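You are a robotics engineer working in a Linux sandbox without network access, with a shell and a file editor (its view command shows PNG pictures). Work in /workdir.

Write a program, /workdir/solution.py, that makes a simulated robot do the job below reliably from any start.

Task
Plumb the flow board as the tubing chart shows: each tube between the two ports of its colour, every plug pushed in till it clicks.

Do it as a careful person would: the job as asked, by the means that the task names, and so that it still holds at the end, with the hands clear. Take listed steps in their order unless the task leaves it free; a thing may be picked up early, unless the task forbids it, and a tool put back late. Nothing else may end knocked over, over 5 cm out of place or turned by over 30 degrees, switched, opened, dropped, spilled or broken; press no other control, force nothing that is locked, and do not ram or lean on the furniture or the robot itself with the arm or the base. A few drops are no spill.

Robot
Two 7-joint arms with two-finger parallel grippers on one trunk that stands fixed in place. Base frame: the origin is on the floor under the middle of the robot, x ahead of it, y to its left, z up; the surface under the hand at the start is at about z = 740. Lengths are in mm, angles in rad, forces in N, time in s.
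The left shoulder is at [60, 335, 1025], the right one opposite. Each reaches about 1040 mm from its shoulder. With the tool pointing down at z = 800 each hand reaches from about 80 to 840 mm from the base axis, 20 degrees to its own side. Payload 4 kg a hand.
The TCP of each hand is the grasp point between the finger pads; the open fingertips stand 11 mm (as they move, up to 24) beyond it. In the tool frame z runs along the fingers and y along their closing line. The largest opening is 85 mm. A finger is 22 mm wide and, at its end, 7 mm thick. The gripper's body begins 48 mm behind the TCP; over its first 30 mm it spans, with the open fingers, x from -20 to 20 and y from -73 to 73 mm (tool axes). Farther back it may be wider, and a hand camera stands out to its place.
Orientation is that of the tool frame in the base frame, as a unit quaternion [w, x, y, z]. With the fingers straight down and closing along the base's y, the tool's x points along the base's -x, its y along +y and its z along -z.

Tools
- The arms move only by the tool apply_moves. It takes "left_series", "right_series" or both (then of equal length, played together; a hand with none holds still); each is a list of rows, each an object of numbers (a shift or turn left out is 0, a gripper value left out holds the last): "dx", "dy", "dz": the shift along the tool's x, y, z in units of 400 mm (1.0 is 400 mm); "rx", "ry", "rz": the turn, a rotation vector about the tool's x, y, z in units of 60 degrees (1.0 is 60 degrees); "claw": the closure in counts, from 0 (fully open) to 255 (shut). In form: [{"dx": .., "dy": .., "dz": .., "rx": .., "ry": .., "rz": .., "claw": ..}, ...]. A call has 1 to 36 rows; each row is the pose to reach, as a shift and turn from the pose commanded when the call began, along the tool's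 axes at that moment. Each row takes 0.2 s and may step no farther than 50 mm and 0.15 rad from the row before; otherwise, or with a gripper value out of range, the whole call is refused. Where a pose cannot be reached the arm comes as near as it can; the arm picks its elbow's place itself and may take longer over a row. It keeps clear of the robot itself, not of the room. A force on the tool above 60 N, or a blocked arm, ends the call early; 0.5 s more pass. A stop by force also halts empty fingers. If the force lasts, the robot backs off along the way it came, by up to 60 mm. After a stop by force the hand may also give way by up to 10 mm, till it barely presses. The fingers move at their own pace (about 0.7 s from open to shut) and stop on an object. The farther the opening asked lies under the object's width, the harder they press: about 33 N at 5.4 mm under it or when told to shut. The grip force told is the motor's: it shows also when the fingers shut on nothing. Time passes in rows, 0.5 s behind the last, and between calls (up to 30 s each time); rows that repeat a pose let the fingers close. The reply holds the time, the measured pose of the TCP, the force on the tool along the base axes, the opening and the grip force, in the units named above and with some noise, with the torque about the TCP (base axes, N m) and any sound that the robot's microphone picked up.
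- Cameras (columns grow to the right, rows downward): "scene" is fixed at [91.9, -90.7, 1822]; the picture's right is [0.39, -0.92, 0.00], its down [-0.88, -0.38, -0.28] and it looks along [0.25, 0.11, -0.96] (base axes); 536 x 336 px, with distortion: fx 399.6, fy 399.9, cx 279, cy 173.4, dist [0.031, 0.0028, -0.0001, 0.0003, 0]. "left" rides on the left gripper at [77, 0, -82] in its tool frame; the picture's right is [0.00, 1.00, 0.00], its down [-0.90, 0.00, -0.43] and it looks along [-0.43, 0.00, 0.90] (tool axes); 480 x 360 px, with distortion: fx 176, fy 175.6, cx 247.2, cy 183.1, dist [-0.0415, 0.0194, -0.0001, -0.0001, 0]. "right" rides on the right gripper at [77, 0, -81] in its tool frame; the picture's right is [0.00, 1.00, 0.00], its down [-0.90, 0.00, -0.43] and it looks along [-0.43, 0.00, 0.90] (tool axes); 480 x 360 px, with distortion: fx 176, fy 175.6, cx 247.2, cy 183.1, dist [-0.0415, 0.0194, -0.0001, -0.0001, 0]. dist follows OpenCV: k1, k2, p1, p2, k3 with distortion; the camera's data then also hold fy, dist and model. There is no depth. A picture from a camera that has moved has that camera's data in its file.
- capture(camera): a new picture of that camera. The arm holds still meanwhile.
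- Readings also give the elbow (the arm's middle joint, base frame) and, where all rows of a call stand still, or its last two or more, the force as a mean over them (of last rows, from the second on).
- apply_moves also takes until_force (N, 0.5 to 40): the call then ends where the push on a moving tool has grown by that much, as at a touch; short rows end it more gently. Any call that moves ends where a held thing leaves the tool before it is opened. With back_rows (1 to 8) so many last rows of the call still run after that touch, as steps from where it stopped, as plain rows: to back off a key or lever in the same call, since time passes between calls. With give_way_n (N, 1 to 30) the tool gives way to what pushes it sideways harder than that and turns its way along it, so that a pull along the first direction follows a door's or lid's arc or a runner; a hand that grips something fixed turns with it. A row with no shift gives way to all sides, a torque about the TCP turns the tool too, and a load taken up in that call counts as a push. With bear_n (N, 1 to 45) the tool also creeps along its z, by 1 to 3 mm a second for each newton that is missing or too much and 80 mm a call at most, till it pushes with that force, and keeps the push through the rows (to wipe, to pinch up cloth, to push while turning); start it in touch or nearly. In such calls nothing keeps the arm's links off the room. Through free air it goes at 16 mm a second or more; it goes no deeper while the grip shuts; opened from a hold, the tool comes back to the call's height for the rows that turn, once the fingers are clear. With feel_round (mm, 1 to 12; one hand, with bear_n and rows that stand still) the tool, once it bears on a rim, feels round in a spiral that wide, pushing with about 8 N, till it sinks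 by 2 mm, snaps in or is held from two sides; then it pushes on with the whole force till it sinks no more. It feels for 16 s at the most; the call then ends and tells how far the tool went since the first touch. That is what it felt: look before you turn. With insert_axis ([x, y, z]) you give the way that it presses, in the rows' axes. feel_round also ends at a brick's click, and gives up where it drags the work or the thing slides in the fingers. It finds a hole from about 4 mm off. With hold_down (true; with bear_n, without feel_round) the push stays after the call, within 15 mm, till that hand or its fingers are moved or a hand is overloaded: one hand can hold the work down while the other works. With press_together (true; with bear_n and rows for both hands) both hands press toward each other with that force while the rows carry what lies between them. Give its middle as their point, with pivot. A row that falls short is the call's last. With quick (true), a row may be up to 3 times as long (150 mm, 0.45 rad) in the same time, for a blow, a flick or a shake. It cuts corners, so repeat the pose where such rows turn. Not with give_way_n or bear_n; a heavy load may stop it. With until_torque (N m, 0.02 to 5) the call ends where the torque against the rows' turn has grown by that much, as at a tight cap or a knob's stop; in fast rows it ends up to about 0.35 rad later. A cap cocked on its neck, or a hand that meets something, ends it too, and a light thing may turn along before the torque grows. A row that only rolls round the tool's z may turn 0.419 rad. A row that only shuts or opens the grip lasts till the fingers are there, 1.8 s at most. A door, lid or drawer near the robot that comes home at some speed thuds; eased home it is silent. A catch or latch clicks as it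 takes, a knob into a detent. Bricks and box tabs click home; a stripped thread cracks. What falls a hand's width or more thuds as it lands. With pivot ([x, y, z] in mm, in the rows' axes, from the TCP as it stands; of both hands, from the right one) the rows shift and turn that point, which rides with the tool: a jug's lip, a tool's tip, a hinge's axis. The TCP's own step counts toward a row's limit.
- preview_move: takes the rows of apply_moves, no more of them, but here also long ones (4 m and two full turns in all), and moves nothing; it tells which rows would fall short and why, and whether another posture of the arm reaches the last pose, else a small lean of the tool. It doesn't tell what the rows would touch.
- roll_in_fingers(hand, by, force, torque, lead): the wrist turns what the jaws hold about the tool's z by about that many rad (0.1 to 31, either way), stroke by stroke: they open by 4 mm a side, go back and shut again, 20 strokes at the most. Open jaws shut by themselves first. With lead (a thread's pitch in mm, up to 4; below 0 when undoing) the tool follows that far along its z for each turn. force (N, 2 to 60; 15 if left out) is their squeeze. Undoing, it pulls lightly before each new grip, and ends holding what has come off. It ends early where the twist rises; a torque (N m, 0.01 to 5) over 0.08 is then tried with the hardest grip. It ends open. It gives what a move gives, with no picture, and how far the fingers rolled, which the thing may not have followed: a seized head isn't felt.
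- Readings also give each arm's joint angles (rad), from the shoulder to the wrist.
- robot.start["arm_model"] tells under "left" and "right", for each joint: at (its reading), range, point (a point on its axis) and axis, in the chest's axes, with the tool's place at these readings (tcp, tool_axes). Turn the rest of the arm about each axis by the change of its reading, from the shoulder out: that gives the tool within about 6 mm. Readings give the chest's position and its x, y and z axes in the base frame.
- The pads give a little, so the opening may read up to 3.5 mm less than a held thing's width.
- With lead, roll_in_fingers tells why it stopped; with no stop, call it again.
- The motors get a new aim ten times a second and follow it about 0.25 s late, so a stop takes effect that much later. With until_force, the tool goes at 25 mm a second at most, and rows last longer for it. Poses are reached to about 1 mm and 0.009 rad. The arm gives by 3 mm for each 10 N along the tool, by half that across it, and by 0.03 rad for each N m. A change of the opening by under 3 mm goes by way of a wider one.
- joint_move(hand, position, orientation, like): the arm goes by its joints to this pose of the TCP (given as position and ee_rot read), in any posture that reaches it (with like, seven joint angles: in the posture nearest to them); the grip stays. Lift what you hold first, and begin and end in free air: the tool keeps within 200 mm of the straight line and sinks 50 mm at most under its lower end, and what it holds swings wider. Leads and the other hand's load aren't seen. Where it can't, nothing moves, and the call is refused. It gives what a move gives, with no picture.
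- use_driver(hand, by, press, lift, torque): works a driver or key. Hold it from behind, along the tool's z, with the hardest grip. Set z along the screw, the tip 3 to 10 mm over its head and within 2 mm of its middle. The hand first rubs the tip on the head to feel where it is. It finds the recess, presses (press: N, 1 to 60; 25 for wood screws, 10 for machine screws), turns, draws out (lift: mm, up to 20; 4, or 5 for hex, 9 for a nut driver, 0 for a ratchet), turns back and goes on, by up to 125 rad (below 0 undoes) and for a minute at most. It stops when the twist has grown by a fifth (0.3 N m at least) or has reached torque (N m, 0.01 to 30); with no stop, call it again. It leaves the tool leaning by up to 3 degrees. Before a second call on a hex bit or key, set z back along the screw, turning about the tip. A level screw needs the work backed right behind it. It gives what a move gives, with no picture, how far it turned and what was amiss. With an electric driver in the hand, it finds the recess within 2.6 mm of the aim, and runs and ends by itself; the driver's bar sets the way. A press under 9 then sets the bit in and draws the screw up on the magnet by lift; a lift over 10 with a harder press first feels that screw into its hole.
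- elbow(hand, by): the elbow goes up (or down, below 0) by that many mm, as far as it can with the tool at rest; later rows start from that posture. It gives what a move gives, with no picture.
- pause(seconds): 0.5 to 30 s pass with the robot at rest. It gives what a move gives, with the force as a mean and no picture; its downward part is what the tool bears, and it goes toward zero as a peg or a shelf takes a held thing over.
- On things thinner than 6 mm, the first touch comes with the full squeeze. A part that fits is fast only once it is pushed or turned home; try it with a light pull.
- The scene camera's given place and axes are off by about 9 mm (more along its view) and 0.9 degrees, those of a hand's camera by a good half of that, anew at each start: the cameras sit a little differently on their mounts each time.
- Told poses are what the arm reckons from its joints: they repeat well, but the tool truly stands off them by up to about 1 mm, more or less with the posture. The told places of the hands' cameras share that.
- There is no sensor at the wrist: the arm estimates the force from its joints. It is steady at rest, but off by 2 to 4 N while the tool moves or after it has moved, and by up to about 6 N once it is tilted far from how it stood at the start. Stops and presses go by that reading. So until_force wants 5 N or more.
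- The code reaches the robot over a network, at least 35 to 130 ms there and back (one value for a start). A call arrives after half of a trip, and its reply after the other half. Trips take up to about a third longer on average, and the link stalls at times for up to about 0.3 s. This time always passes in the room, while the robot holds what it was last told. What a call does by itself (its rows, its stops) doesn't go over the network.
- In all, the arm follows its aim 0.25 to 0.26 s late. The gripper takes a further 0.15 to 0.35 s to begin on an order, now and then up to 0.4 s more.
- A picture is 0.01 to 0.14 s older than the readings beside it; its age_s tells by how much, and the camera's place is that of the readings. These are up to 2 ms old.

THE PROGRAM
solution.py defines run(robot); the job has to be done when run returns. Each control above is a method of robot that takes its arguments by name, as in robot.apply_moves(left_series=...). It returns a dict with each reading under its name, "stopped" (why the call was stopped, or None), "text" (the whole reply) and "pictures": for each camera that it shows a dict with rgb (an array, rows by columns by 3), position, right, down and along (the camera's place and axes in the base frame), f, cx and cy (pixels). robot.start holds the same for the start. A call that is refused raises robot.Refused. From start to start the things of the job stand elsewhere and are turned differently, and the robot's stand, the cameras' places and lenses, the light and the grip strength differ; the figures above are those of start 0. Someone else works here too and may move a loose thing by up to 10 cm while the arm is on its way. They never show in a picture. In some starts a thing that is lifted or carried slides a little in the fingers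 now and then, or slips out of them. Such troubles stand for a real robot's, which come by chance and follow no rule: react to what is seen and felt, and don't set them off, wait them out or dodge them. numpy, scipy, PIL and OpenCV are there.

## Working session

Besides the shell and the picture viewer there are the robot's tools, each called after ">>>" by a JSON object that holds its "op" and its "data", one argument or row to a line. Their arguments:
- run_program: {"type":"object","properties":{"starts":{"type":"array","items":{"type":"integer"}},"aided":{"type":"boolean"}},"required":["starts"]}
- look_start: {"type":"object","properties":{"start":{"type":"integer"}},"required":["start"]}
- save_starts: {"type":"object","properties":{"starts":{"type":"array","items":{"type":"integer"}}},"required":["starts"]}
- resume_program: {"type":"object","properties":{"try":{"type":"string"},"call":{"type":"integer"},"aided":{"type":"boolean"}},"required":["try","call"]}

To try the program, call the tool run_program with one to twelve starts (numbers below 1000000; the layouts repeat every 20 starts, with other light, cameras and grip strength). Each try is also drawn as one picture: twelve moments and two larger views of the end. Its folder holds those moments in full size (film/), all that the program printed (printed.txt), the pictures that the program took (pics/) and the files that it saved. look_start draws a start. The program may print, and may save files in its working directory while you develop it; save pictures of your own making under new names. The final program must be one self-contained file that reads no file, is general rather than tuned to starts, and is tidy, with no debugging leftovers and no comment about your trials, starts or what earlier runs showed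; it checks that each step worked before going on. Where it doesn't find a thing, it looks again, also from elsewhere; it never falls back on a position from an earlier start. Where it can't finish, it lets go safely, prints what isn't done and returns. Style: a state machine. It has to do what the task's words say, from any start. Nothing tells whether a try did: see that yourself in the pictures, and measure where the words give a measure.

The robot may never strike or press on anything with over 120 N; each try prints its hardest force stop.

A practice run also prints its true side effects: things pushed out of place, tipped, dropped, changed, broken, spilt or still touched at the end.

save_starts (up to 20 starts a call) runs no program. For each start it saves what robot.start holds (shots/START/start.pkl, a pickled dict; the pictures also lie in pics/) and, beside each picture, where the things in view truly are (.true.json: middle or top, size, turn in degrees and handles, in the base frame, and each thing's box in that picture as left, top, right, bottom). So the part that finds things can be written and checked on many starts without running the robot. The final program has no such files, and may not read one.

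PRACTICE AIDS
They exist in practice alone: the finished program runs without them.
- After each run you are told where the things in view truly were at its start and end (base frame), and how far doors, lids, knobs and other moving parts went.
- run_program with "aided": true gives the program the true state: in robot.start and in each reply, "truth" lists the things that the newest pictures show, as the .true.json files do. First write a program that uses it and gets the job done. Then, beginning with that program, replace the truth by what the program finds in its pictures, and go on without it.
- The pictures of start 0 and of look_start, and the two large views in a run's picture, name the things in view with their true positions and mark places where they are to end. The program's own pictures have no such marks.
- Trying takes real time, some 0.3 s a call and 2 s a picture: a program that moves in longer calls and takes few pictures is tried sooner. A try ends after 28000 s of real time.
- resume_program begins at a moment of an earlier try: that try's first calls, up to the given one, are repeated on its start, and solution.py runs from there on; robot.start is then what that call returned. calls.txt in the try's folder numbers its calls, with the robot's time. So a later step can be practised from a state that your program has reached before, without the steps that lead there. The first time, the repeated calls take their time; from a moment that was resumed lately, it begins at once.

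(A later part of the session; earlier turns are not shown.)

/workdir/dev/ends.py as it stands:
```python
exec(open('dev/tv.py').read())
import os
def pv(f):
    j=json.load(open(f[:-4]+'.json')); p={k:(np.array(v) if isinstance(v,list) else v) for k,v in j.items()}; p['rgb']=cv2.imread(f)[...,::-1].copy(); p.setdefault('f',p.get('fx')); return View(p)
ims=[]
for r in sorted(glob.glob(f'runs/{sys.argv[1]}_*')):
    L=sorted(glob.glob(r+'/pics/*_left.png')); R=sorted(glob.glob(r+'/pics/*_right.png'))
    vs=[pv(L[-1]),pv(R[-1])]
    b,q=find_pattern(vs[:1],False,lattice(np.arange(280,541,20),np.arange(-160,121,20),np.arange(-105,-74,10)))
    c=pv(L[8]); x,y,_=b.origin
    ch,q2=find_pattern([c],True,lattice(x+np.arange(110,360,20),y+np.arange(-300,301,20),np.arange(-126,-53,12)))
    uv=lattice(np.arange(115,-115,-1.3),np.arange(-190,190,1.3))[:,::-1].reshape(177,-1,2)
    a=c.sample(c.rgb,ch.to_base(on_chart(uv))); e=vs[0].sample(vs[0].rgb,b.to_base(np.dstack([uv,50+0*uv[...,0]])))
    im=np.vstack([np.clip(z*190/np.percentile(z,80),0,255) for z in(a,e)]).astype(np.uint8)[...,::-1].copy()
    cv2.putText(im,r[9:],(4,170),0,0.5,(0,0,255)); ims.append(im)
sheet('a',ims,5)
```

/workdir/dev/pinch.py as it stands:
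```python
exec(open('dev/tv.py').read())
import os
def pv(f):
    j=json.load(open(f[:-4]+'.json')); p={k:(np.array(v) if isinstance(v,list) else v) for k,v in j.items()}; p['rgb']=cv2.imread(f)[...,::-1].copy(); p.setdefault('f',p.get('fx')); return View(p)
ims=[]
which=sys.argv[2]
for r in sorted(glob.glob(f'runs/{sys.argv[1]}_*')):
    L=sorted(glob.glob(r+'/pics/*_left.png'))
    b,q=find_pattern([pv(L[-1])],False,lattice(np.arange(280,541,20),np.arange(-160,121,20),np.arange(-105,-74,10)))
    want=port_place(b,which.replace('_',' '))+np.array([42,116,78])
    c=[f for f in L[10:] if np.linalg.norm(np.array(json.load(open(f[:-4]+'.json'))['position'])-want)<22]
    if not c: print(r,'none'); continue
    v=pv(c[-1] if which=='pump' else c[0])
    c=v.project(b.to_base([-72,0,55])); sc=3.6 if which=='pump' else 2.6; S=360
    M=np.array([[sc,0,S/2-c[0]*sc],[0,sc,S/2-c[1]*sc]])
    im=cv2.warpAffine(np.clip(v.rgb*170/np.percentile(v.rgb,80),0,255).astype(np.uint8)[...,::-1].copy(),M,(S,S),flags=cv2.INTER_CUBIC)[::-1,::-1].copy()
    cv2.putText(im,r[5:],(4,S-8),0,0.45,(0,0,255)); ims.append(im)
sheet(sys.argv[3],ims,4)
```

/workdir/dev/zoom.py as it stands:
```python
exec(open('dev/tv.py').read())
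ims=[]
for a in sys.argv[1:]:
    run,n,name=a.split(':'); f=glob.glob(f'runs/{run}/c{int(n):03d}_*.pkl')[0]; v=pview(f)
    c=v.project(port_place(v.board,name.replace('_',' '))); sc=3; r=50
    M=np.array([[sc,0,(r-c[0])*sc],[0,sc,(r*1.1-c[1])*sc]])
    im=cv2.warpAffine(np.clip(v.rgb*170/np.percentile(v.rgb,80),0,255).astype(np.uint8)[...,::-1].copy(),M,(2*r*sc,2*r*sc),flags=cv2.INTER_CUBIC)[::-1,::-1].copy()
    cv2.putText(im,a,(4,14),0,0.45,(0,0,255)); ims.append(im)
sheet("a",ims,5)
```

>>> {"op": "run_program", "data": {
  "starts": [921,922,923,925,926,927,929,930,932,937,940,944]
}}

```text
start 921: the program ran to its end; ended at 673 s after 346 calls; force stops 0; side effects: none; picture: runs/100_start921/film.png
truly, at the start (base frame, mm): red tube middle [532.0, -277.0, 744.0]; red tube plug middle [441.0, -242.0, 747.0], turned -94.0 degrees; red tube plug middle [439.0, -306.0, 747.0], turned -75.0 degrees; yellow tube middle [577.0, -278.0, 744.0]; yellow tube plug middle [537.0, -125.0, 747.0], turned 15.0 degrees; yellow tube plug middle [610.0, -432.0, 747.0], turned -167.0 degrees; blue tube middle [392.0, -321.0, 742.0]; blue tube plug middle [291.0, -295.0, 747.0], turned 118.0 degrees; blue tube plug middle [328.0, -350.0, 747.0], turned 122.0 degrees; green tube middle [417.0, 403.0, 743.0]; green tube plug middle [324.0, 433.0, 747.0], turned 90.0 degrees; green tube plug middle [326.0, 367.0, 747.0], turned 90.0 degrees; black tube middle [505.0, 244.0, 743.0]; black tube plug middle [414.0, 280.0, 747.0], turned 86.0 degrees; black tube plug middle [413.0, 214.0, 747.0], turned 86.0 degrees; tubing chart middle [731.0, 7.0, 873.0], turned -71.0 degrees
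truly, at the end (base frame, mm): red tube middle [389.0, 125.0, 880.0]; red tube plug middle [420.0, 138.0, 795.0], turned 96.0 degrees; red tube plug middle [357.0, 73.0, 795.0], turned -68.0 degrees; yellow tube middle [377.0, 47.0, 828.0]; yellow tube plug middle [404.0, 74.0, 795.0], turned 75.0 degrees; yellow tube plug middle [405.0, 28.0, 795.0], turned -69.0 degrees; blue tube middle [413.0, 23.0, 808.0]; blue tube plug middle [358.0, 27.0, 795.0], turned 20.0 degrees; blue tube plug middle [452.0, -22.0, 795.0], turned -13.0 degrees; green tube middle [407.0, -153.0, 871.0]; green tube plug middle [378.0, -89.0, 795.0], turned 71.0 degrees; green tube plug middle [454.0, -147.0, 795.0], turned -94.0 degrees; black tube middle [383.0, -72.0, 801.0]; black tube plug middle [325.0, -45.0, 795.0], turned 26.0 degrees; black tube plug middle [379.0, -134.0, 795.0], turned -91.0 degrees; flow board middle [392.0, -3.0, 762.0], turned -89.0 degrees
plug_in (blue): the plug slipped from the right hand
All tubes are plumbed as the chart shows.

start 922: the program ran to its end; ended at 643 s after 335 calls; force stops 0; side effects: none; picture: runs/100_start922/film.png
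truly, at the start (base frame, mm): red tube middle [559.0, -309.0, 744.0]; red tube plug middle [463.0, -290.0, 747.0], turned 98.0 degrees; red tube plug middle [473.0, -355.0, 747.0], turned 103.0 degrees; yellow tube middle [576.0, -371.0, 743.0]; yellow tube plug middle [573.0, -213.0, 747.0], turned 89.0 degrees; yellow tube plug middle [579.0, -529.0, 747.0], turned 178.0 degrees; blue tube middle [479.0, -414.0, 743.0]; blue tube plug middle [392.0, -371.0, 747.0], turned 81.0 degrees; blue tube plug middle [384.0, -436.0, 747.0], turned 81.0 degrees; green tube middle [555.0, 361.0, 743.0]; green tube plug middle [458.0, 367.0, 747.0], turned 104.0 degrees; green tube plug middle [476.0, 304.0, 747.0], turned 104.0 degrees; black tube middle [524.0, 244.0, 743.0]; black tube plug middle [427.0, 255.0, 747.0], turned 101.0 degrees; black tube plug middle [442.0, 191.0, 747.0], turned 101.0 degrees; flow board middle [439.0, -67.0, 762.0], turned -94.0 degrees
truly, at the end (base frame, mm): red tube middle [482.0, 28.0, 807.0]; red tube plug middle [411.0, 12.0, 795.0], turned 110.0 degrees; red tube plug middle [478.0, 71.0, 795.0], turned -137.0 degrees; yellow tube middle [436.0, -26.0, 828.0]; yellow tube plug middle [457.0, 9.0, 796.0], turned 79.0 degrees; yellow tube plug middle [455.0, -37.0, 796.0], turned -71.0 degrees; blue tube middle [479.0, -28.0, 804.0]; blue tube plug middle [408.0, -34.0, 795.0], turned 84.0 degrees; blue tube plug middle [498.0, -90.0, 795.0], turned -72.0 degrees; green tube middle [449.0, -211.0, 874.0]; green tube plug middle [418.0, -150.0, 795.0], turned 71.0 degrees; green tube plug middle [490.0, -215.0, 795.0], turned -84.0 degrees; black tube middle [386.0, -170.0, 878.0]; black tube plug middle [368.0, -102.0, 795.0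], turned 71.0 degrees; black tube plug middle [416.0, -195.0, 795.0], turned -91.0 degrees; tubing chart middle [726.0, -170.0, 873.0], turned -93.0 degrees
All tubes are plumbed as the chart shows.

start 923: the program ran to its end; ended at 597 s after 324 calls; force stops 0; side effects: none; picture: runs/100_start923/film.png
truly, at the start (base frame, mm): red tube middle [410.0, -332.0, 743.0]; red tube plug middle [312.0, -330.0, 747.0], turned 107.0 degrees; red tube plug middle [333.0, -392.0, 747.0], turned 106.0 degrees; yellow tube middle [472.0, -331.0, 743.0]; yellow tube plug middle [486.0, -173.0, 747.0], turned -8.0 degrees; yellow tube plug middle [456.0, -488.0, 747.0], turned -4.0 degrees; blue tube middle [452.0, -465.0, 746.0]; blue tube plug middle [400.0, -421.0, 747.0], turned 89.0 degrees; blue tube plug middle [401.0, -487.0, 747.0], turned 88.0 degrees; green tube middle [447.0, 288.0, 743.0]; green tube plug middle [364.0, 339.0, 747.0], turned 76.0 degrees; green tube plug middle [350.0, 275.0, 747.0], turned 76.0 degrees; black tube middle [443.0, 189.0, 743.0]; black tube plug middle [346.0, 198.0, 747.0], turned 102.0 degrees; black tube plug middle [362.0, 134.0, 747.0], turned 103.0 degrees; tubing chart middle [640.0, -125.0, 873.0], turned -80.0 degrees
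truly, at the end (base frame, mm): red tube middle [345.0, 16.0, 881.0]; red tube plug middle [376.0, 29.0, 795.0], turned 91.0 degrees; red tube plug middle [308.0, -29.0, 796.0], turned -70.0 degrees; yellow tube middle [325.0, -52.0, 823.0]; yellow tube plug middle [354.0, -32.0, 795.0], turned 51.0 degrees; yellow tube plug middle [350.0, -78.0, 795.0], turned -47.0 degrees; blue tube middle [379.0, -83.0, 814.0]; blue tube plug middle [304.0, -75.0, 795.0], turned 28.0 degrees; blue tube plug middle [393.0, -133.0, 795.0], turned -70.0 degrees; green tube middle [340.0, -255.0, 874.0]; green tube plug middle [313.0, -192.0, 796.0], turned 69.0 degrees; green tube plug middle [383.0, -257.0, 795.0], turned -88.0 degrees; black tube middle [282.0, -209.0, 878.0]; black tube plug middle [263.0, -142.0, 795.0], turned 70.0 degrees; black tube plug middle [309.0, -236.0, 795.0], turned -86.0 degrees; flow board middle [334.0, -108.0, 762.0], turned -95.0 degrees
All tubes are plumbed as the chart shows.

start 925: the program ran to its end; ended at 683 s after 370 calls; force stops 0; side effects: none; picture: runs/100_start925/film.png
truly, at the start (base frame, mm): red tube middle [510.0, -291.0, 743.0]; red tube plug middle [439.0, -224.0, 747.0], turned 64.0 degrees; red tube plug middle [413.0, -284.0, 747.0], turned 65.0 degrees; yellow tube middle [635.0, -298.0, 744.0]; yellow tube plug middle [648.0, -140.0, 747.0], turned -8.0 degrees; yellow tube plug middle [624.0, -455.0, 747.0], turned -107.0 degrees; blue tube middle [634.0, -349.0, 743.0]; blue tube plug middle [538.0, -320.0, 747.0], turned 92.0 degrees; blue tube plug middle [546.0, -391.0, 747.0], turned 93.0 degrees; green tube middle [563.0, 444.0, 743.0]; green tube plug middle [466.0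, 430.0, 747.0], turned 116.0 degrees; green tube plug middle [497.0, 372.0, 747.0], turned 116.0 degrees; black tube middle [615.0, 306.0, 743.0]; black tube plug middle [517.0, 297.0, 747.0], turned 113.0 degrees; black tube plug middle [545.0, 237.0, 747.0], turned 113.0 degrees; flow board middle [486.0, 8.0, 762.0], turned -87.0 degrees
truly, at the end (base frame, mm): red tube middle [483.0, 131.0, 881.0]; red tube plug middle [509.0, 150.0, 795.0], turned 88.0 degrees; red tube plug middle [449.0, 84.0, 795.0], turned -70.0 degrees; yellow tube middle [485.0, 18.0, 839.0]; yellow tube plug middle [495.0, 86.0, 796.0], turned 41.0 degrees; yellow tube plug middle [497.0, 40.0, 795.0], turned -44.0 degrees; blue tube middle [517.0, 45.0, 804.0]; blue tube plug middle [451.0, 38.0, 795.0], turned 84.0 degrees; blue tube plug middle [547.0, -9.0, 795.0], turned 4.0 degrees; green tube middle [480.0, -148.0, 818.0]; green tube plug middle [552.0, -134.0, 796.0], turned -48.0 degrees; green tube plug middle [474.0, -77.0, 795.0], turned 70.0 degrees; black tube middle [477.0, -61.0, 801.0]; black tube plug middle [419.0, -35.0, 795.0], turned 21.0 degrees; black tube plug middle [477.0, -122.0, 795.0], turned -88.0 degrees; flow board middle [486.0, 8.0, 762.0], turned -87.0 degrees
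All tubes are plumbed as the chart shows.

start 926: the program ran to its end; ended at 619 s after 321 calls; force stops 0; side effects: none; picture: runs/100_start926/film.png
truly, at the start (base frame, mm): red tube middle [406.0, -253.0, 743.0]; red tube plug middle [313.0, -221.0, 747.0], turned 89.0 degrees; red tube plug middle [314.0, -287.0, 747.0], turned 88.0 degrees; yellow tube middle [580.0, -179.0, 743.0]; yellow tube plug middle [548.0, -24.0, 747.0], turned 8.0 degrees; yellow tube plug middle [611.0, -334.0, 747.0], turned -172.0 degrees; blue tube middle [466.0, -331.0, 743.0]; blue tube plug middle [407.0, -253.0, 747.0], turned 144.0 degrees; blue tube plug middle [371.0, -309.0, 747.0], turned 54.0 degrees; green tube middle [385.0, 357.0, 743.0]; green tube plug middle [289.0, 375.0, 747.0], turned 97.0 degrees; green tube plug middle [299.0, 310.0, 747.0], turned 97.0 degrees; black tube middle [502.0, 276.0, 743.0]; black tube plug middle [404.0, 273.0, 747.0], turned 110.0 degrees; black tube plug middle [428.0, 212.0, 747.0], turned 110.0 degrees; tubing chart middle [710.0, 78.0, 873.0], turned -101.0 degrees
truly, at the end (base frame, mm): red tube middle [377.0, 121.0, 880.0]; red tube plug middle [410.0, 131.0, 795.0], turned 93.0 degrees; red tube plug middle [343.0, 72.0, 796.0], turned -70.0 degrees; yellow tube middle [367.0, 33.0, 835.0]; yellow tube plug middle [389.0, 68.0, 795.0], turned 76.0 degrees; yellow tube plug middle [386.0, 23.0, 795.0], turned -69.0 degrees; blue tube middle [413.0, 35.0, 807.0]; blue tube plug middle [340.0, 25.0, 795.0], turned 89.0 degrees; blue tube plug middle [430.0, -31.0, 796.0], turned -70.0 degrees; green tube middle [376.0, -158.0, 871.0]; green tube plug middle [351.0, -91.0, 795.0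], turned 71.0 degrees; green tube plug middle [423.0, -156.0, 795.0], turned -94.0 degrees; black tube middle [318.0, -111.0, 877.0]; black tube plug middle [301.0, -43.0, 795.0], turned 72.0 degrees; black tube plug middle [348.0, -136.0, 795.0], turned -89.0 degrees; tubing chart middle [710.0, 78.0, 873.0], turned -101.0 degrees
All tubes are plumbed as the chart shows.

start 927: the program ran to its end; ended at 584 s after 309 calls; force stops 0; side effects: none; picture: runs/100_start927/film.png
truly, at the start (base frame, mm): red tube middle [559.0, -226.0, 744.0]; red tube plug middle [463.0, -247.0, 747.0], turned 121.0 degrees; red tube plug middle [498.0, -303.0, 747.0], turned 125.0 degrees; yellow tube middle [591.0, -293.0, 743.0]; yellow tube plug middle [575.0, -136.0, 747.0], turned 93.0 degrees; yellow tube plug middle [607.0, -450.0, 747.0], turned -177.0 degrees; blue tube middle [489.0, -343.0, 742.0]; blue tube plug middle [391.0, -315.0, 747.0], turned 98.0 degrees; blue tube plug middle [404.0, -380.0, 747.0], turned 99.0 degrees; green tube middle [534.0, 354.0, 743.0]; green tube plug middle [446.0, 397.0, 747.0], turned 81.0 degrees; green tube plug middle [439.0, 332.0, 747.0], turned 82.0 degrees; black tube middle [438.0, 223.0, 743.0]; black tube plug middle [362.0, 285.0, 747.0], turned 69.0 degrees; black tube plug middle [341.0, 222.0, 747.0], turned 69.0 degrees; flow board middle [429.0, 0.0, 762.0], turned -95.0 degrees
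truly, at the end (base frame, mm): red tube middle [400.0, 142.0, 821.0]; red tube plug middle [471.0, 136.0, 795.0], turned -123.0 degrees; red tube plug middle [403.0, 79.0, 795.0], turned 109.0 degrees; yellow tube middle [422.0, 47.0, 821.0]; yellow tube plug middle [449.0, 75.0, 795.0], turned 73.0 degrees; yellow tube plug middle [445.0, 29.0, 795.0], turned -69.0 degrees; blue tube middle [466.0, 35.0, 807.0]; blue tube plug middle [399.0, 33.0, 796.0], turned 69.0 degrees; blue tube plug middle [487.0, -26.0, 795.0], turned -70.0 degrees; green tube middle [409.0, -153.0, 859.0]; green tube plug middle [476.0, -150.0, 795.0], turned -49.0 degrees; green tube plug middle [407.0, -83.0, 795.0], turned 70.0 degrees; black tube middle [356.0, -112.0, 867.0]; black tube plug middle [357.0, -34.0, 796.0], turned 71.0 degrees; black tube plug middle [402.0, -129.0, 795.0], turned -91.0 degrees; flow board middle [429.0, 0.0, 762.0], turned -95.0 degrees
All tubes are plumbed as the chart shows.

start 929: the program ran to its end; ended at 691 s after 362 calls; force stops 0; side effects: none; picture: runs/100_start929/film.png
truly, at the start (base frame, mm): red tube middle [476.0, -229.0, 743.0]; red tube plug middle [380.0, -243.0, 747.0], turned 117.0 degrees; red tube plug middle [411.0, -304.0, 747.0], turned -152.0 degrees; yellow tube middle [569.0, -289.0, 743.0]; yellow tube plug middle [525.0, -139.0, 747.0], turned 27.0 degrees; yellow tube plug middle [576.0, -445.0, 747.0], turned -5.0 degrees; blue tube middle [418.0, -319.0, 743.0]; blue tube plug middle [323.0, -344.0, 747.0], turned 122.0 degrees; blue tube plug middle [360.0, -399.0, 747.0], turned 122.0 degrees; green tube middle [493.0, 259.0, 744.0]; green tube plug middle [411.0, 311.0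, 747.0], turned 76.0 degrees; green tube plug middle [396.0, 246.0, 747.0], turned 84.0 degrees; black tube middle [417.0, 246.0, 743.0]; black tube plug middle [333.0, 295.0, 747.0], turned 78.0 degrees; black tube plug middle [321.0, 230.0, 747.0], turned 78.0 degrees; tubing chart middle [711.0, -59.0, 873.0], turned -80.0 degrees
truly, at the end (base frame, mm): red tube middle [336.0, 152.0, 830.0]; red tube plug middle [343.0, 83.0, 796.0], turned -70.0 degrees; red tube plug middle [410.0, 142.0, 795.0], turned 50.0 degrees; yellow tube middle [357.0, 74.0, 821.0]; yellow tube plug middle [389.0, 80.0, 795.0], turned 42.0 degrees; yellow tube plug middle [387.0, 34.0, 796.0], turned -47.0 degrees; blue tube middle [411.0, 45.0, 808.0]; blue tube plug middle [340.0, 37.0, 795.0], turned 88.0 degrees; blue tube plug middle [430.0, -20.0, 795.0], turned -70.0 degrees; green tube middle [416.0, -87.0, 807.0]; green tube plug middle [351.0, -80.0, 795.0], turned 15.0 degrees; green tube plug middle [422.0, -145.0, 795.0], turned -85.0 degrees; black tube middle [317.0, -100.0, 877.0]; black tube plug middle [301.0, -32.0, 795.0], turned 72.0 degrees; black tube plug middle [348.0, -125.0, 795.0], turned -94.0 degrees; flow board middle [371.0, 4.0, 762.0], turned -94.0 degrees
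pick_up (red): the plug slipped from the right hand
All tubes are plumbed as the chart shows.

start 930: the program ran to its end; ended at 707 s after 371 calls; force stops 0; side effects: none; picture: runs/100_start930/film.png
truly, at the start (base frame, mm): red tube middle [480.0, -329.0, 743.0]; red tube plug middle [415.0, -256.0, 747.0], turned 59.0 degrees; red tube plug middle [383.0, -314.0, 747.0], turned 59.0 degrees; yellow tube middle [592.0, -266.0, 743.0]; yellow tube plug middle [580.0, -108.0, 747.0], turned 1.0 degrees; yellow tube plug middle [604.0, -424.0, 747.0], turned -179.0 degrees; blue tube middle [578.0, -497.0, 743.0]; blue tube plug middle [517.0, -421.0, 747.0], turned 57.0 degrees; blue tube plug middle [483.0, -478.0, 747.0], turned 57.0 degrees; green tube middle [502.0, 317.0, 743.0]; green tube plug middle [429.0, 383.0, 747.0], turned 66.0 degrees; green tube plug middle [404.0, 322.0, 747.0], turned 66.0 degrees; black tube middle [437.0, 219.0, 743.0]; black tube plug middle [350.0, 264.0, 747.0], turned 81.0 degrees; black tube plug middle [341.0, 198.0, 747.0], turned 81.0 degrees; flow board middle [443.0, -43.0, 762.0], turned -93.0 degrees
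truly, at the end (base frame, mm): red tube middle [449.0, 84.0, 880.0]; red tube plug middle [481.0, 95.0, 795.0], turned 92.0 degrees; red tube plug middle [414.0, 36.0, 796.0], turned -70.0 degrees; yellow tube middle [442.0, -35.0, 831.0]; yellow tube plug middle [461.0, 33.0, 795.0], turned 79.0 degrees; yellow tube plug middle [458.0, -13.0, 795.0], turned -85.0 degrees; blue tube middle [480.0, -7.0, 809.0]; blue tube plug middle [411.0, -11.0, 796.0], turned 91.0 degrees; blue tube plug middle [501.0, -67.0, 795.0], turned -23.0 degrees; green tube middle [450.0, -190.0, 873.0]; green tube plug middle [423.0, -127.0, 795.0], turned 71.0 degrees; green tube plug middle [494.0, -192.0, 795.0], turned -93.0 degrees; black tube middle [385.0, -148.0, 876.0]; black tube plug middle [372.0, -79.0, 795.0], turned 70.0 degrees; black tube plug middle [420.0, -172.0, 795.0], turned -98.0 degrees; flow board middle [443.0, -43.0, 762.0], turned -93.0 degrees
pick_up (yellow): the plug slipped from the right hand
All tubes are plumbed as the chart shows.

start 932: the program ran to its end; ended at 666 s after 342 calls; force stops 0; side effects: none; picture: runs/100_start932/film.png
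truly, at the start (base frame, mm): red tube middle [535.0, -188.0, 743.0]; red tube plug middle [437.0, -179.0, 747.0], turned 103.0 degrees; red tube plug middle [454.0, -243.0, 747.0], turned 103.0 degrees; yellow tube middle [579.0, -250.0, 743.0]; yellow tube plug middle [627.0, -100.0, 747.0], turned -21.0 degrees; yellow tube plug middle [532.0, -401.0, 747.0], turned 156.0 degrees; blue tube middle [637.0, -306.0, 745.0]; blue tube plug middle [550.0, -267.0, 747.0], turned 84.0 degrees; blue tube plug middle [541.0, -321.0, 748.0], turned 169.0 degrees; green tube middle [640.0, 383.0, 743.0]; green tube plug middle [572.0, 453.0, 747.0], turned 62.0 degrees; green tube plug middle [543.0, 394.0, 747.0], turned 62.0 degrees; black tube middle [520.0, 263.0, 743.0]; black tube plug middle [448.0, 330.0, 747.0], turned 64.0 degrees; black tube plug middle [422.0, 269.0, 747.0], turned 65.0 degrees; flow board middle [479.0, 36.0, 762.0], turned -87.0 degrees
truly, at the end (base frame, mm): red tube middle [477.0, 159.0, 881.0]; red tube plug middle [502.0, 178.0, 795.0], turned 91.0 degrees; red tube plug middle [442.0, 112.0, 795.0], turned -71.0 degrees; yellow tube middle [466.0, 85.0, 823.0]; yellow tube plug middle [488.0, 114.0, 795.0], turned 71.0 degrees; yellow tube plug middle [491.0, 68.0, 795.0], turned -70.0 degrees; blue tube middle [468.0, 23.0, 801.0]; blue tube plug middle [540.0, 19.0, 795.0], turned -178.0 degrees; blue tube plug middle [445.0, 65.0, 795.0], turned 57.0 degrees; green tube middle [473.0, -122.0, 843.0]; green tube plug middle [546.0, -106.0, 795.0], turned -52.0 degrees; green tube plug middle [469.0, -50.0, 795.0], turned 71.0 degrees; black tube middle [415.0, -92.0, 853.0]; black tube plug middle [413.0, -7.0, 795.0], turned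 70.0 degrees; black tube plug middle [471.0, -95.0, 795.0], turned -91.0 degrees; flow board middle [479.0, 36.0, 762.0], turned -87.0 degrees
All tubes are plumbed as the chart shows.

start 937: the program ran to its end; ended at 630 s after 328 calls; force stops 0; side effects: none; picture: runs/100_start937/film.png
truly, at the start (base frame, mm): red tube middle [496.0, -171.0, 744.0]; red tube plug middle [398.0, -163.0, 747.0], turned 105.0 degrees; red tube plug middle [415.0, -227.0, 747.0], turned 105.0 degrees; yellow tube middle [517.0, -213.0, 743.0]; yellow tube plug middle [521.0, -55.0, 747.0], turned 81.0 degrees; yellow tube plug middle [513.0, -371.0, 747.0], turned 176.0 degrees; blue tube middle [398.0, -337.0, 743.0]; blue tube plug middle [301.0, -329.0, 747.0], turned 103.0 degrees; blue tube plug middle [318.0, -392.0, 747.0], turned 103.0 degrees; green tube middle [472.0, 435.0, 743.0]; green tube plug middle [375.0, 450.0, 747.0], turned 99.0 degrees; green tube plug middle [388.0, 385.0, 747.0], turned 99.0 degrees; black tube middle [529.0, 323.0, 743.0]; black tube plug middle [433.0, 343.0, 747.0], turned 96.0 degrees; black tube plug middle [442.0, 278.0, 747.0], turned 96.0 degrees; flow board middle [391.0, 50.0, 762.0], turned -88.0 degrees
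truly, at the end (base frame, mm): red tube middle [388.0, 137.0, 879.0]; red tube plug middle [415.0, 191.0, 795.0], turned -152.0 degrees; red tube plug middle [355.0, 125.0, 796.0], turned 126.0 degrees; yellow tube middle [386.0, 101.0, 818.0]; yellow tube plug middle [401.0, 127.0, 795.0], turned 114.0 degrees; yellow tube plug middle [403.0, 81.0, 795.0], turned -112.0 degrees; blue tube middle [375.0, 14.0, 815.0]; blue tube plug middle [452.0, 32.0, 795.0], turned -69.0 degrees; blue tube plug middle [356.0, 79.0, 795.0], turned 49.0 degrees; green tube middle [411.0, -96.0, 873.0]; green tube plug middle [379.0, -36.0, 795.0], turned 70.0 degrees; green tube plug middle [457.0, -93.0, 795.0], turned -92.0 degrees; black tube middle [308.0, -70.0, 825.0]; black tube plug middle [381.0, -81.0, 795.0], turned -48.0 degrees; black tube plug middle [324.0, 7.0, 795.0], turned 69.0 degrees; tubing chart middle [709.0, -76.0, 873.0], turned -79.0 degrees
All tubes are plumbed as the chart shows.

start 940: the program ran to its end; ended at 971 s after 475 calls; force stops 0; side effects: none; picture: runs/100_start940/film.png
truly, at the start (base frame, mm): red tube middle [447.0, -254.0, 743.0]; red tube plug middle [358.0, -200.0, 747.0], turned 69.0 degrees; red tube plug middle [364.0, -245.0, 747.0], turned 137.0 degrees; yellow tube middle [515.0, -215.0, 743.0]; yellow tube plug middle [484.0, -60.0, 747.0], turned 8.0 degrees; yellow tube plug middle [546.0, -370.0, 747.0], turned -172.0 degrees; blue tube middle [442.0, -314.0, 743.0]; blue tube plug middle [344.0, -321.0, 747.0], turned 111.0 degrees; blue tube plug middle [369.0, -378.0, 747.0], turned 109.0 degrees; green tube middle [370.0, 415.0, 743.0]; green tube plug middle [282.0, 458.0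, 747.0], turned 82.0 degrees; green tube plug middle [275.0, 392.0, 747.0], turned 82.0 degrees; black tube middle [392.0, 268.0, 743.0]; black tube plug middle [318.0, 332.0, 747.0], turned 66.0 degrees; black tube plug middle [294.0, 271.0, 747.0], turned 67.0 degrees; tubing chart middle [682.0, 28.0, 873.0], turned -102.0 degrees
truly, at the end (base frame, mm): red tube middle [329.0, 171.0, 880.0]; red tube plug middle [361.0, 181.0, 795.0], turned 96.0 degrees; red tube plug middle [298.0, 118.0, 796.0], turned -68.0 degrees; yellow tube middle [321.0, 83.0, 834.0]; yellow tube plug middle [344.0, 118.0, 795.0], turned 80.0 degrees; yellow tube plug middle [344.0, 71.0, 795.0], turned -69.0 degrees; blue tube middle [355.0, 61.0, 799.0]; blue tube plug middle [297.0, 72.0, 795.0], turned -2.0 degrees; blue tube plug middle [390.0, 20.0, 795.0], turned -1.0 degrees; green tube middle [338.0, -113.0, 865.0]; green tube plug middle [315.0, -44.0, 795.0], turned 73.0 degrees; green tube plug middle [390.0, -105.0, 795.0], turned -97.0 degrees; black tube middle [278.0, -67.0, 877.0]; black tube plug middle [262.0, 1.0, 795.0], turned 70.0 degrees; black tube plug middle [315.0, -89.0, 795.0], turned -96.0 degrees; flow board middle [330.0, 41.0, 762.0], turned -90.0 degrees
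plug_in (blue): the plug didn't click in the port 'injector 4'
plug_in (blue): the plug didn't click in the port 'injector 4'
unplug (blue): the right hand shut to 0.0 mm, not on a plug
unplug (blue): the right hand shut to 0.0 mm, not on a plug
check: no plug is to be seen in column in
All tubes are plumbed as the chart shows.

start 944: the program ran to its end; ended at 764 s after 396 calls; force stops 0; side effects: none; picture: runs/100_start944/film.png
truly, at the start (base frame, mm): red tube middle [494.0, -227.0, 744.0]; red tube plug middle [396.0, -233.0, 747.0], turned 110.0 degrees; red tube plug middle [423.0, -293.0, 747.0], turned -172.0 degrees; yellow tube middle [542.0, -231.0, 743.0]; yellow tube plug middle [554.0, -74.0, 747.0], turned -4.0 degrees; yellow tube plug middle [525.0, -388.0, 747.0], turned 168.0 degrees; blue tube middle [393.0, -307.0, 743.0]; blue tube plug middle [296.0, -319.0, 747.0], turned 114.0 degrees; blue tube plug middle [325.0, -378.0, 747.0], turned 114.0 degrees; green tube middle [447.0, 356.0, 743.0]; green tube plug middle [365.0, 408.0, 747.0], turned 76.0 degrees; green tube plug middle [350.0, 344.0, 747.0], turned 76.0 degrees; black tube middle [477.0, 209.0, 743.0]; black tube plug middle [399.0, 269.0, 747.0], turned 70.0 degrees; black tube plug middle [379.0, 206.0, 747.0], turned 75.0 degrees; flow board middle [388.0, -8.0, 762.0], turned -84.0 degrees
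truly, at the end (base frame, mm): red tube middle [409.0, 79.0, 818.0]; red tube plug middle [403.0, 134.0, 795.0], turned 75.0 degrees; red tube plug middle [347.0, 64.0, 798.0], turned -42.0 degrees; yellow tube middle [369.0, 57.0, 818.0]; yellow tube plug middle [393.0, 70.0, 796.0], turned 72.0 degrees; yellow tube plug middle [397.0, 24.0, 796.0], turned -70.0 degrees; blue tube middle [422.0, 39.0, 805.0]; blue tube plug middle [352.0, 19.0, 795.0], turned 90.0 degrees; blue tube plug middle [449.0, -22.0, 795.0], turned -71.0 degrees; green tube middle [412.0, -160.0, 866.0]; green tube plug middle [381.0, -94.0, 795.0], turned 69.0 degrees; green tube plug middle [462.0, -146.0, 795.0], turned -94.0 degrees; black tube middle [318.0, -123.0, 807.0]; black tube plug middle [386.0, -139.0, 795.0], turned -60.0 degrees; black tube plug middle [324.0, -55.0, 795.0], turned 146.0 degrees; flow board middle [388.0, -8.0, 762.0], turned -84.0 degrees
plug_in (red): the plug didn't click in the port 'injector 1'
plug_in (red): the plug slipped from the right hand
All tubes are plumbed as the chart shows.
```

```bash
cd /workdir && python dev/ends.py 100 && cp v/a.png v/ends100.png && python dev/pinch.py 100 pump a && cp v/a.png v/pump100.png; cat dev/za.sh; ./dev/za.sh 100_start944 injector_1; cp v/a.png v/za944.png
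```

```text
#!/bin/bash
# za.sh RUN port
a=""; for f in runs/$1/c*.pkl; do n=$(basename $f | cut -c2-4); a="$a $1:$((10#$n)):$2"; done; python dev/zoom.py $a./dev/za.sh: line 3: 10#: invalid integer constant (error token is "10#")
```

View /workdir/v/pump100.png

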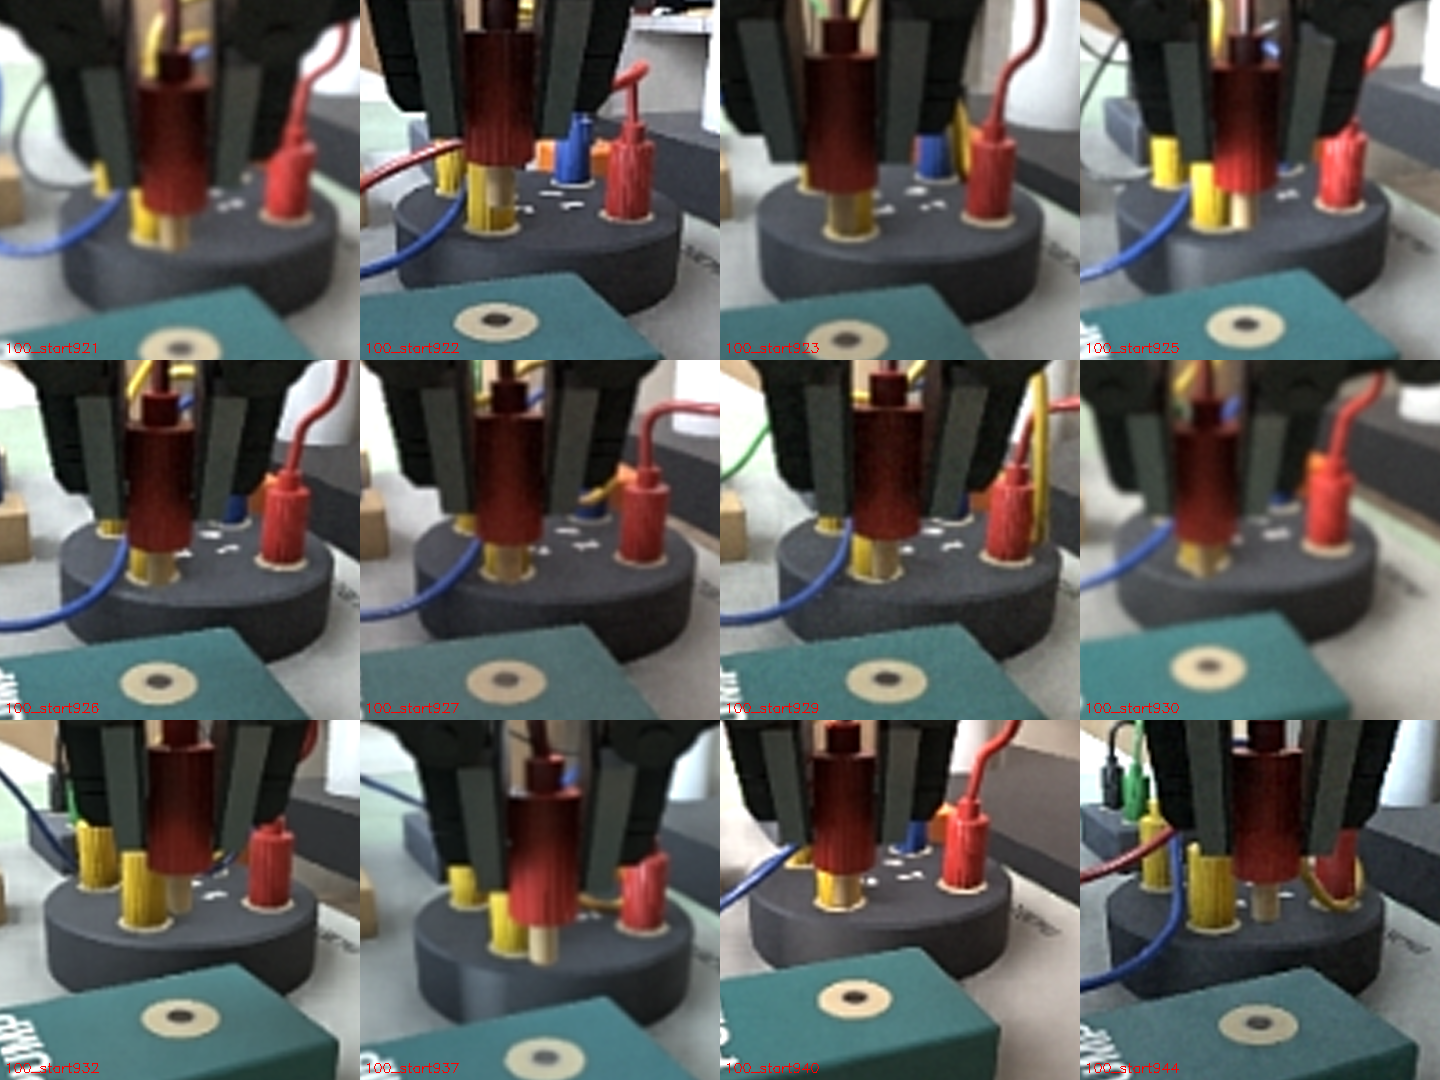

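View /workdir/v/za944.png

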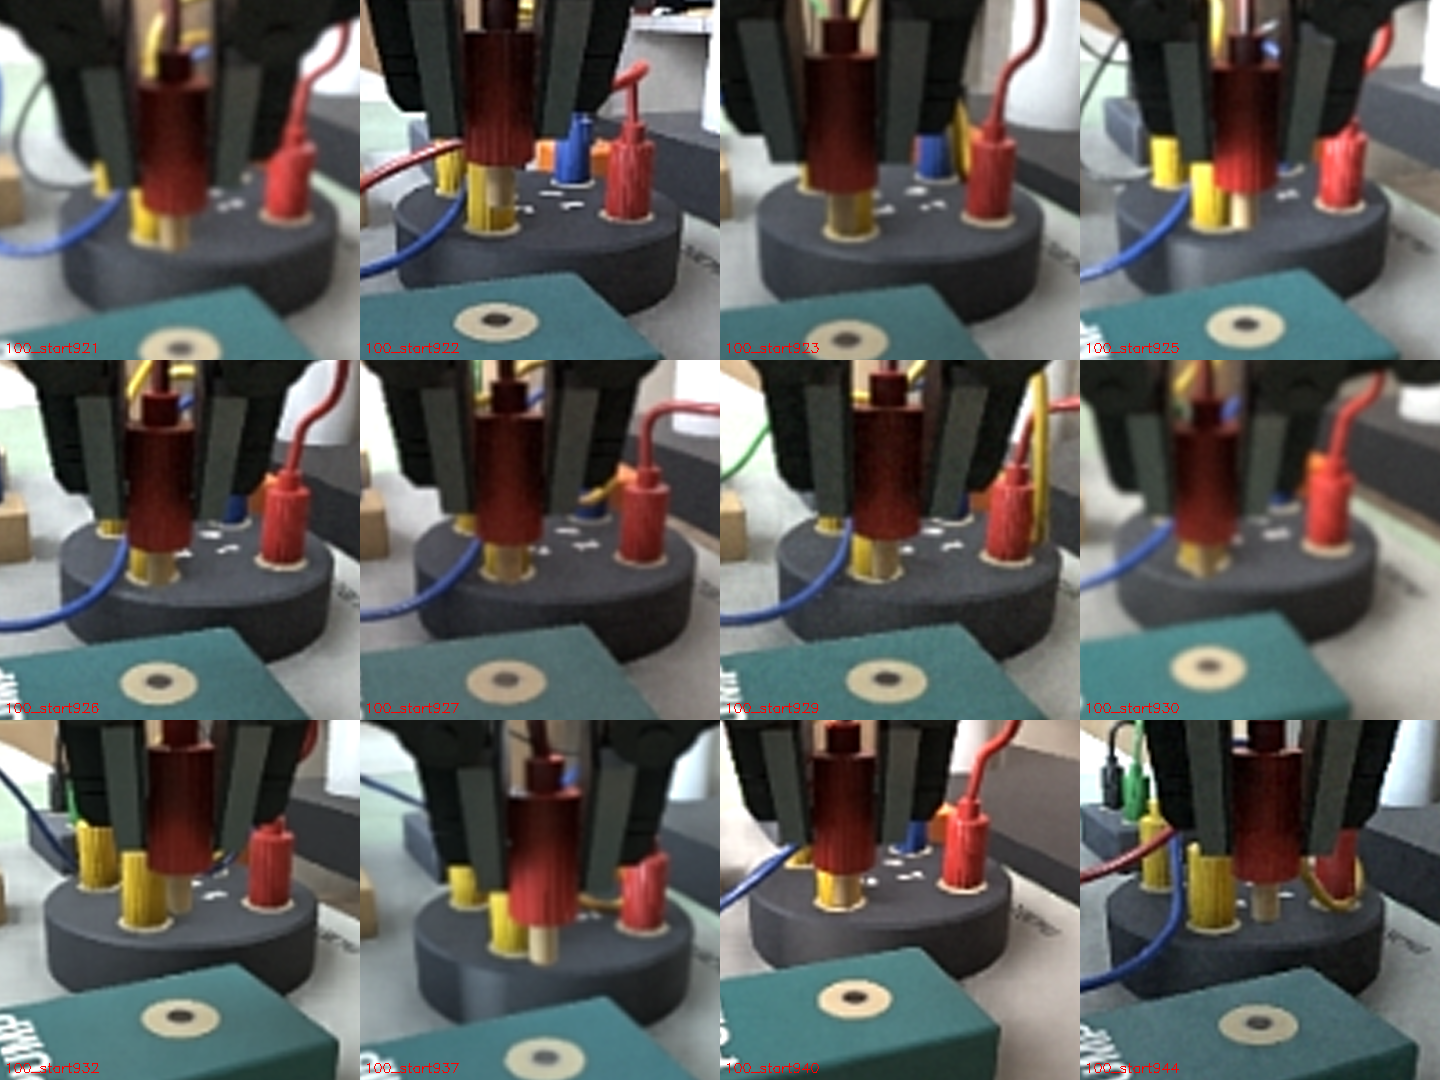

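```bash
cd /workdir && cat dev/tv.py | head -40; ls runs/100_start944/pics | grep png | tr '\n' ' ' | cut -c1-3000; echo; sed -n 300,396p runs/100_start944/calls.txt | tr '\n' ';'
```

```text
import pickle,json,sys,time
exec(open('src/a_model.py').read()+open('src/b_vision.py').read())
np.set_printoptions(precision=2,suppress=True,linewidth=170)
def hand(st,h):
    q=st[h+'_ee_rot']; return np.array(st[h+'_position']),Rotation.from_quat(q[1:]+q[:1]).as_matrix(),st[h+'_width']
def truth(s):
    th={}
    for c in ('scene','left','right'):
        for t in json.load(open(f'shots/{s}/pics/000_{c}.true.json'))['things']: th[(t['name'],tuple(t['centre']))]=t
    return list(th.values())
def load(f):
    d=pickle.load(open(f,'rb'))
    if 'png' in d: d['pic']['rgb']=cv2.imdecode(d['png'],1)[...,::-1].copy()
    return d
def pview(f,mount=None):
    d=load(f); h='left' if 'left' in f else 'right'
    v=View(d['pic'],d.get('mount',np.zeros(6)) if mount is None else mount,d.get('gains',np.ones(3)),hand=hand(d['state'],h)); v.d=d; v.hand=hand(d['state'],h)
    v.board=d.get('board') and Frame(*d['board']); v.chart=d.get('chart') and Frame(*d['chart']); v.truth=d['state'].get('truth',[]); v.name=f
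    return v
def tplugs(v,col): return [np.array(t['centre']) for t in v.truth if t['name']==col+' tube plug']
import glob
def say(*a): pass
def crop(v,plugs,sc=7,r=42,flip=True):
    c=v.project(plugs[0].middle); M=np.array([[sc,0,(r*0.6-c[0])*sc],[0,sc,(r-c[1])*sc]])
    im=cv2.warpAffine(np.clip(v.rgb*170/np.percentile(v.rgb,80),0,255).astype(np.uint8)[...,::-1].copy(),M,(int(1.2*r*sc),2*r*sc),flags=cv2.INTER_CUBIC)
    for p,col in zip(plugs,((0,255,0),(255,0,255),(255,255,0))):
        for q in v.project(outline_points(v,p.middle[None],p.axis[None],edge_marks()[0])[0]): cv2.circle(im,tuple(np.rint(M@[*q,1]).astype(int).tolist()),2,col,-1)
    return im[::-1,::-1] if flip else im
def sheet(name,ims,cols):
    ims=ims+[ims[0]*0]*(-len(ims)%cols)
    cv2.imwrite(f'v/{name}.png',np.vstack([np.hstack(ims[k:k+cols]) for k in range(0,len(ims),cols)]))
def pv(f,w=85):
    j=json.load(open(f[:-4]+'.json')); p={k:(np.array(v) if isinstance(v,list) else v) for k,v in j.items()}; p['rgb']=cv2.imread(f)[...,::-1].copy(); p.setdefault('f',p.get('fx'))
    T=np.column_stack([p['right'],p['down'],p['along']])@np.array([[0,1,0],[-.903,0,-.43],[-.43,0,.903]])
    return View(p,hand=None if 'scene' in f else (p['position']-T@[77,0,-82],T,w))
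000_left.png 000_right.png 000_scene.png 001_scene.png 002_left.png 003_right.png 010_left.png 013_left.png 015_left.png 018_left.png 020_left.png 022_left.png 026_right.png 029_right.png 031_right.png 034_right.png 036_right.png 038_right.png 042_left.png 047_left.png 048_right.png 051_left.png 055_left.png 064_right.png 066_right.png 069_right.png 072_right.png 085_left.png 087_left.png 089_left.png 092_left.png 098_right.png 113_left.png 129_left.png 130_right.png 133_left.png 136_left.png 145_right.png 147_right.png 149_right.png 151_right.png 154_right.png 159_right.png 174_left.png 189_left.png 190_right.png 193_right.png 196_right.png 204_left.png 206_left.png 208_left.png 210_left.png 213_left.png 218_right.png 232_left.png 248_left.png 249_right.png 251_right.png 254_right.png 262_left.png 264_left.png 266_left.png 268_left.png 271_left.png 273_left.png 275_left.png 280_right.png 294_left.png 309_left.png 310_right.png 312_right.png 317_right.png 324_left.png 326_left.png 329_left.png 331_left.png 333_left.png 335_left.png 337_left.png 344_right.png 388_right.png 390_right.png 392_right.png 394_right.png 396_right.png 402_right.png 424_left.png 439_left.png 440_right.png 

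300 585.7 s capture;301 587.5 s apply_moves;302 588.5 s apply_moves;303 589.5 s apply_moves;304 590.4 s apply_moves;305 591.4 s apply_moves;306 592.4 s apply_moves;307 593.4 s apply_moves;308 594.3 s apply_moves;309 595.1 s apply_moves;310 596.9 s apply_moves;311 602.9 s apply_moves;312 603.9 s apply_moves;313 604.9 s apply_moves;314 605.9 s apply_moves;315 606.8 s apply_moves;316 607.8 s apply_moves;317 608.8 s apply_moves;318 609.7 s apply_moves;319 610.7 s apply_moves;320 611.5 s apply_moves;321 613.3 s apply_moves;322 620.1 s apply_moves;323 621.1 s apply_moves;324 622.0 s apply_moves;325 623.0 s apply_moves;326 624.0 s apply_moves;327 624.8 s apply_moves;328 625.5 s apply_moves;329 634.4 s apply_moves;330 635.4 s apply_moves;331 636.4 s apply_moves;332 637.4 s apply_moves;333 638.1 s apply_moves;334 639.7 s apply_moves;335 643.3 s apply_moves;336 648.3 s apply_moves;337 651.4 s apply_moves;338 653.0 s apply_moves;339 654.8 s apply_moves;340 656.4 s apply_moves;341 658.5 s apply_moves;342 658.6 s capture;343 659.9 s pause;344 660.0 s capture;345 662.8 s pause;346 662.9 s capture;347 665.1 s apply_moves;348 665.2 s capture;349 671.1 s apply_moves;350 671.2 s capture;351 672.6 s apply_moves;352 673.8 s apply_moves;353 678.8 s apply_moves;354 682.4 s apply_moves;355 685.5 s apply_moves;356 685.6 s capture;357 692.5 s apply_moves;358 693.5 s apply_moves;359 694.5 s apply_moves;360 695.5 s apply_moves;361 696.5 s apply_moves;362 697.4 s apply_moves;363 698.4 s apply_moves;364 699.4 s apply_moves;365 700.4 s apply_moves;366 701.1 s apply_moves;367 701.9 s apply_moves;368 719.5 s apply_moves;369 720.5 s apply_moves;370 721.4 s apply_moves;371 722.2 s apply_moves;372 723.8 s apply_moves;373 725.0 s apply_moves;374 731.8 s apply_moves;375 736.0 s apply_moves;376 736.1 s capture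;377 737.9 s apply_moves;378 738.9 s apply_moves;379 739.9 s apply_moves;380 740.9 s apply_moves;381 741.8 s apply_moves;382 742.8 s apply_moves;383 743.8 s apply_moves;384 744.6 s apply_moves;385 745.8 s apply_moves;386 746.9 s apply_moves;387 753.5 s apply_moves;388 756.4 s apply_moves;389 758.5 s joint_move;390 760.2 s apply_moves;391 760.2 s capture;392 760.3 s capture;393 761.7 s apply_moves;394 762.7 s apply_moves;395 763.5 s apply_moves;396 764.4 s apply_moves;
```

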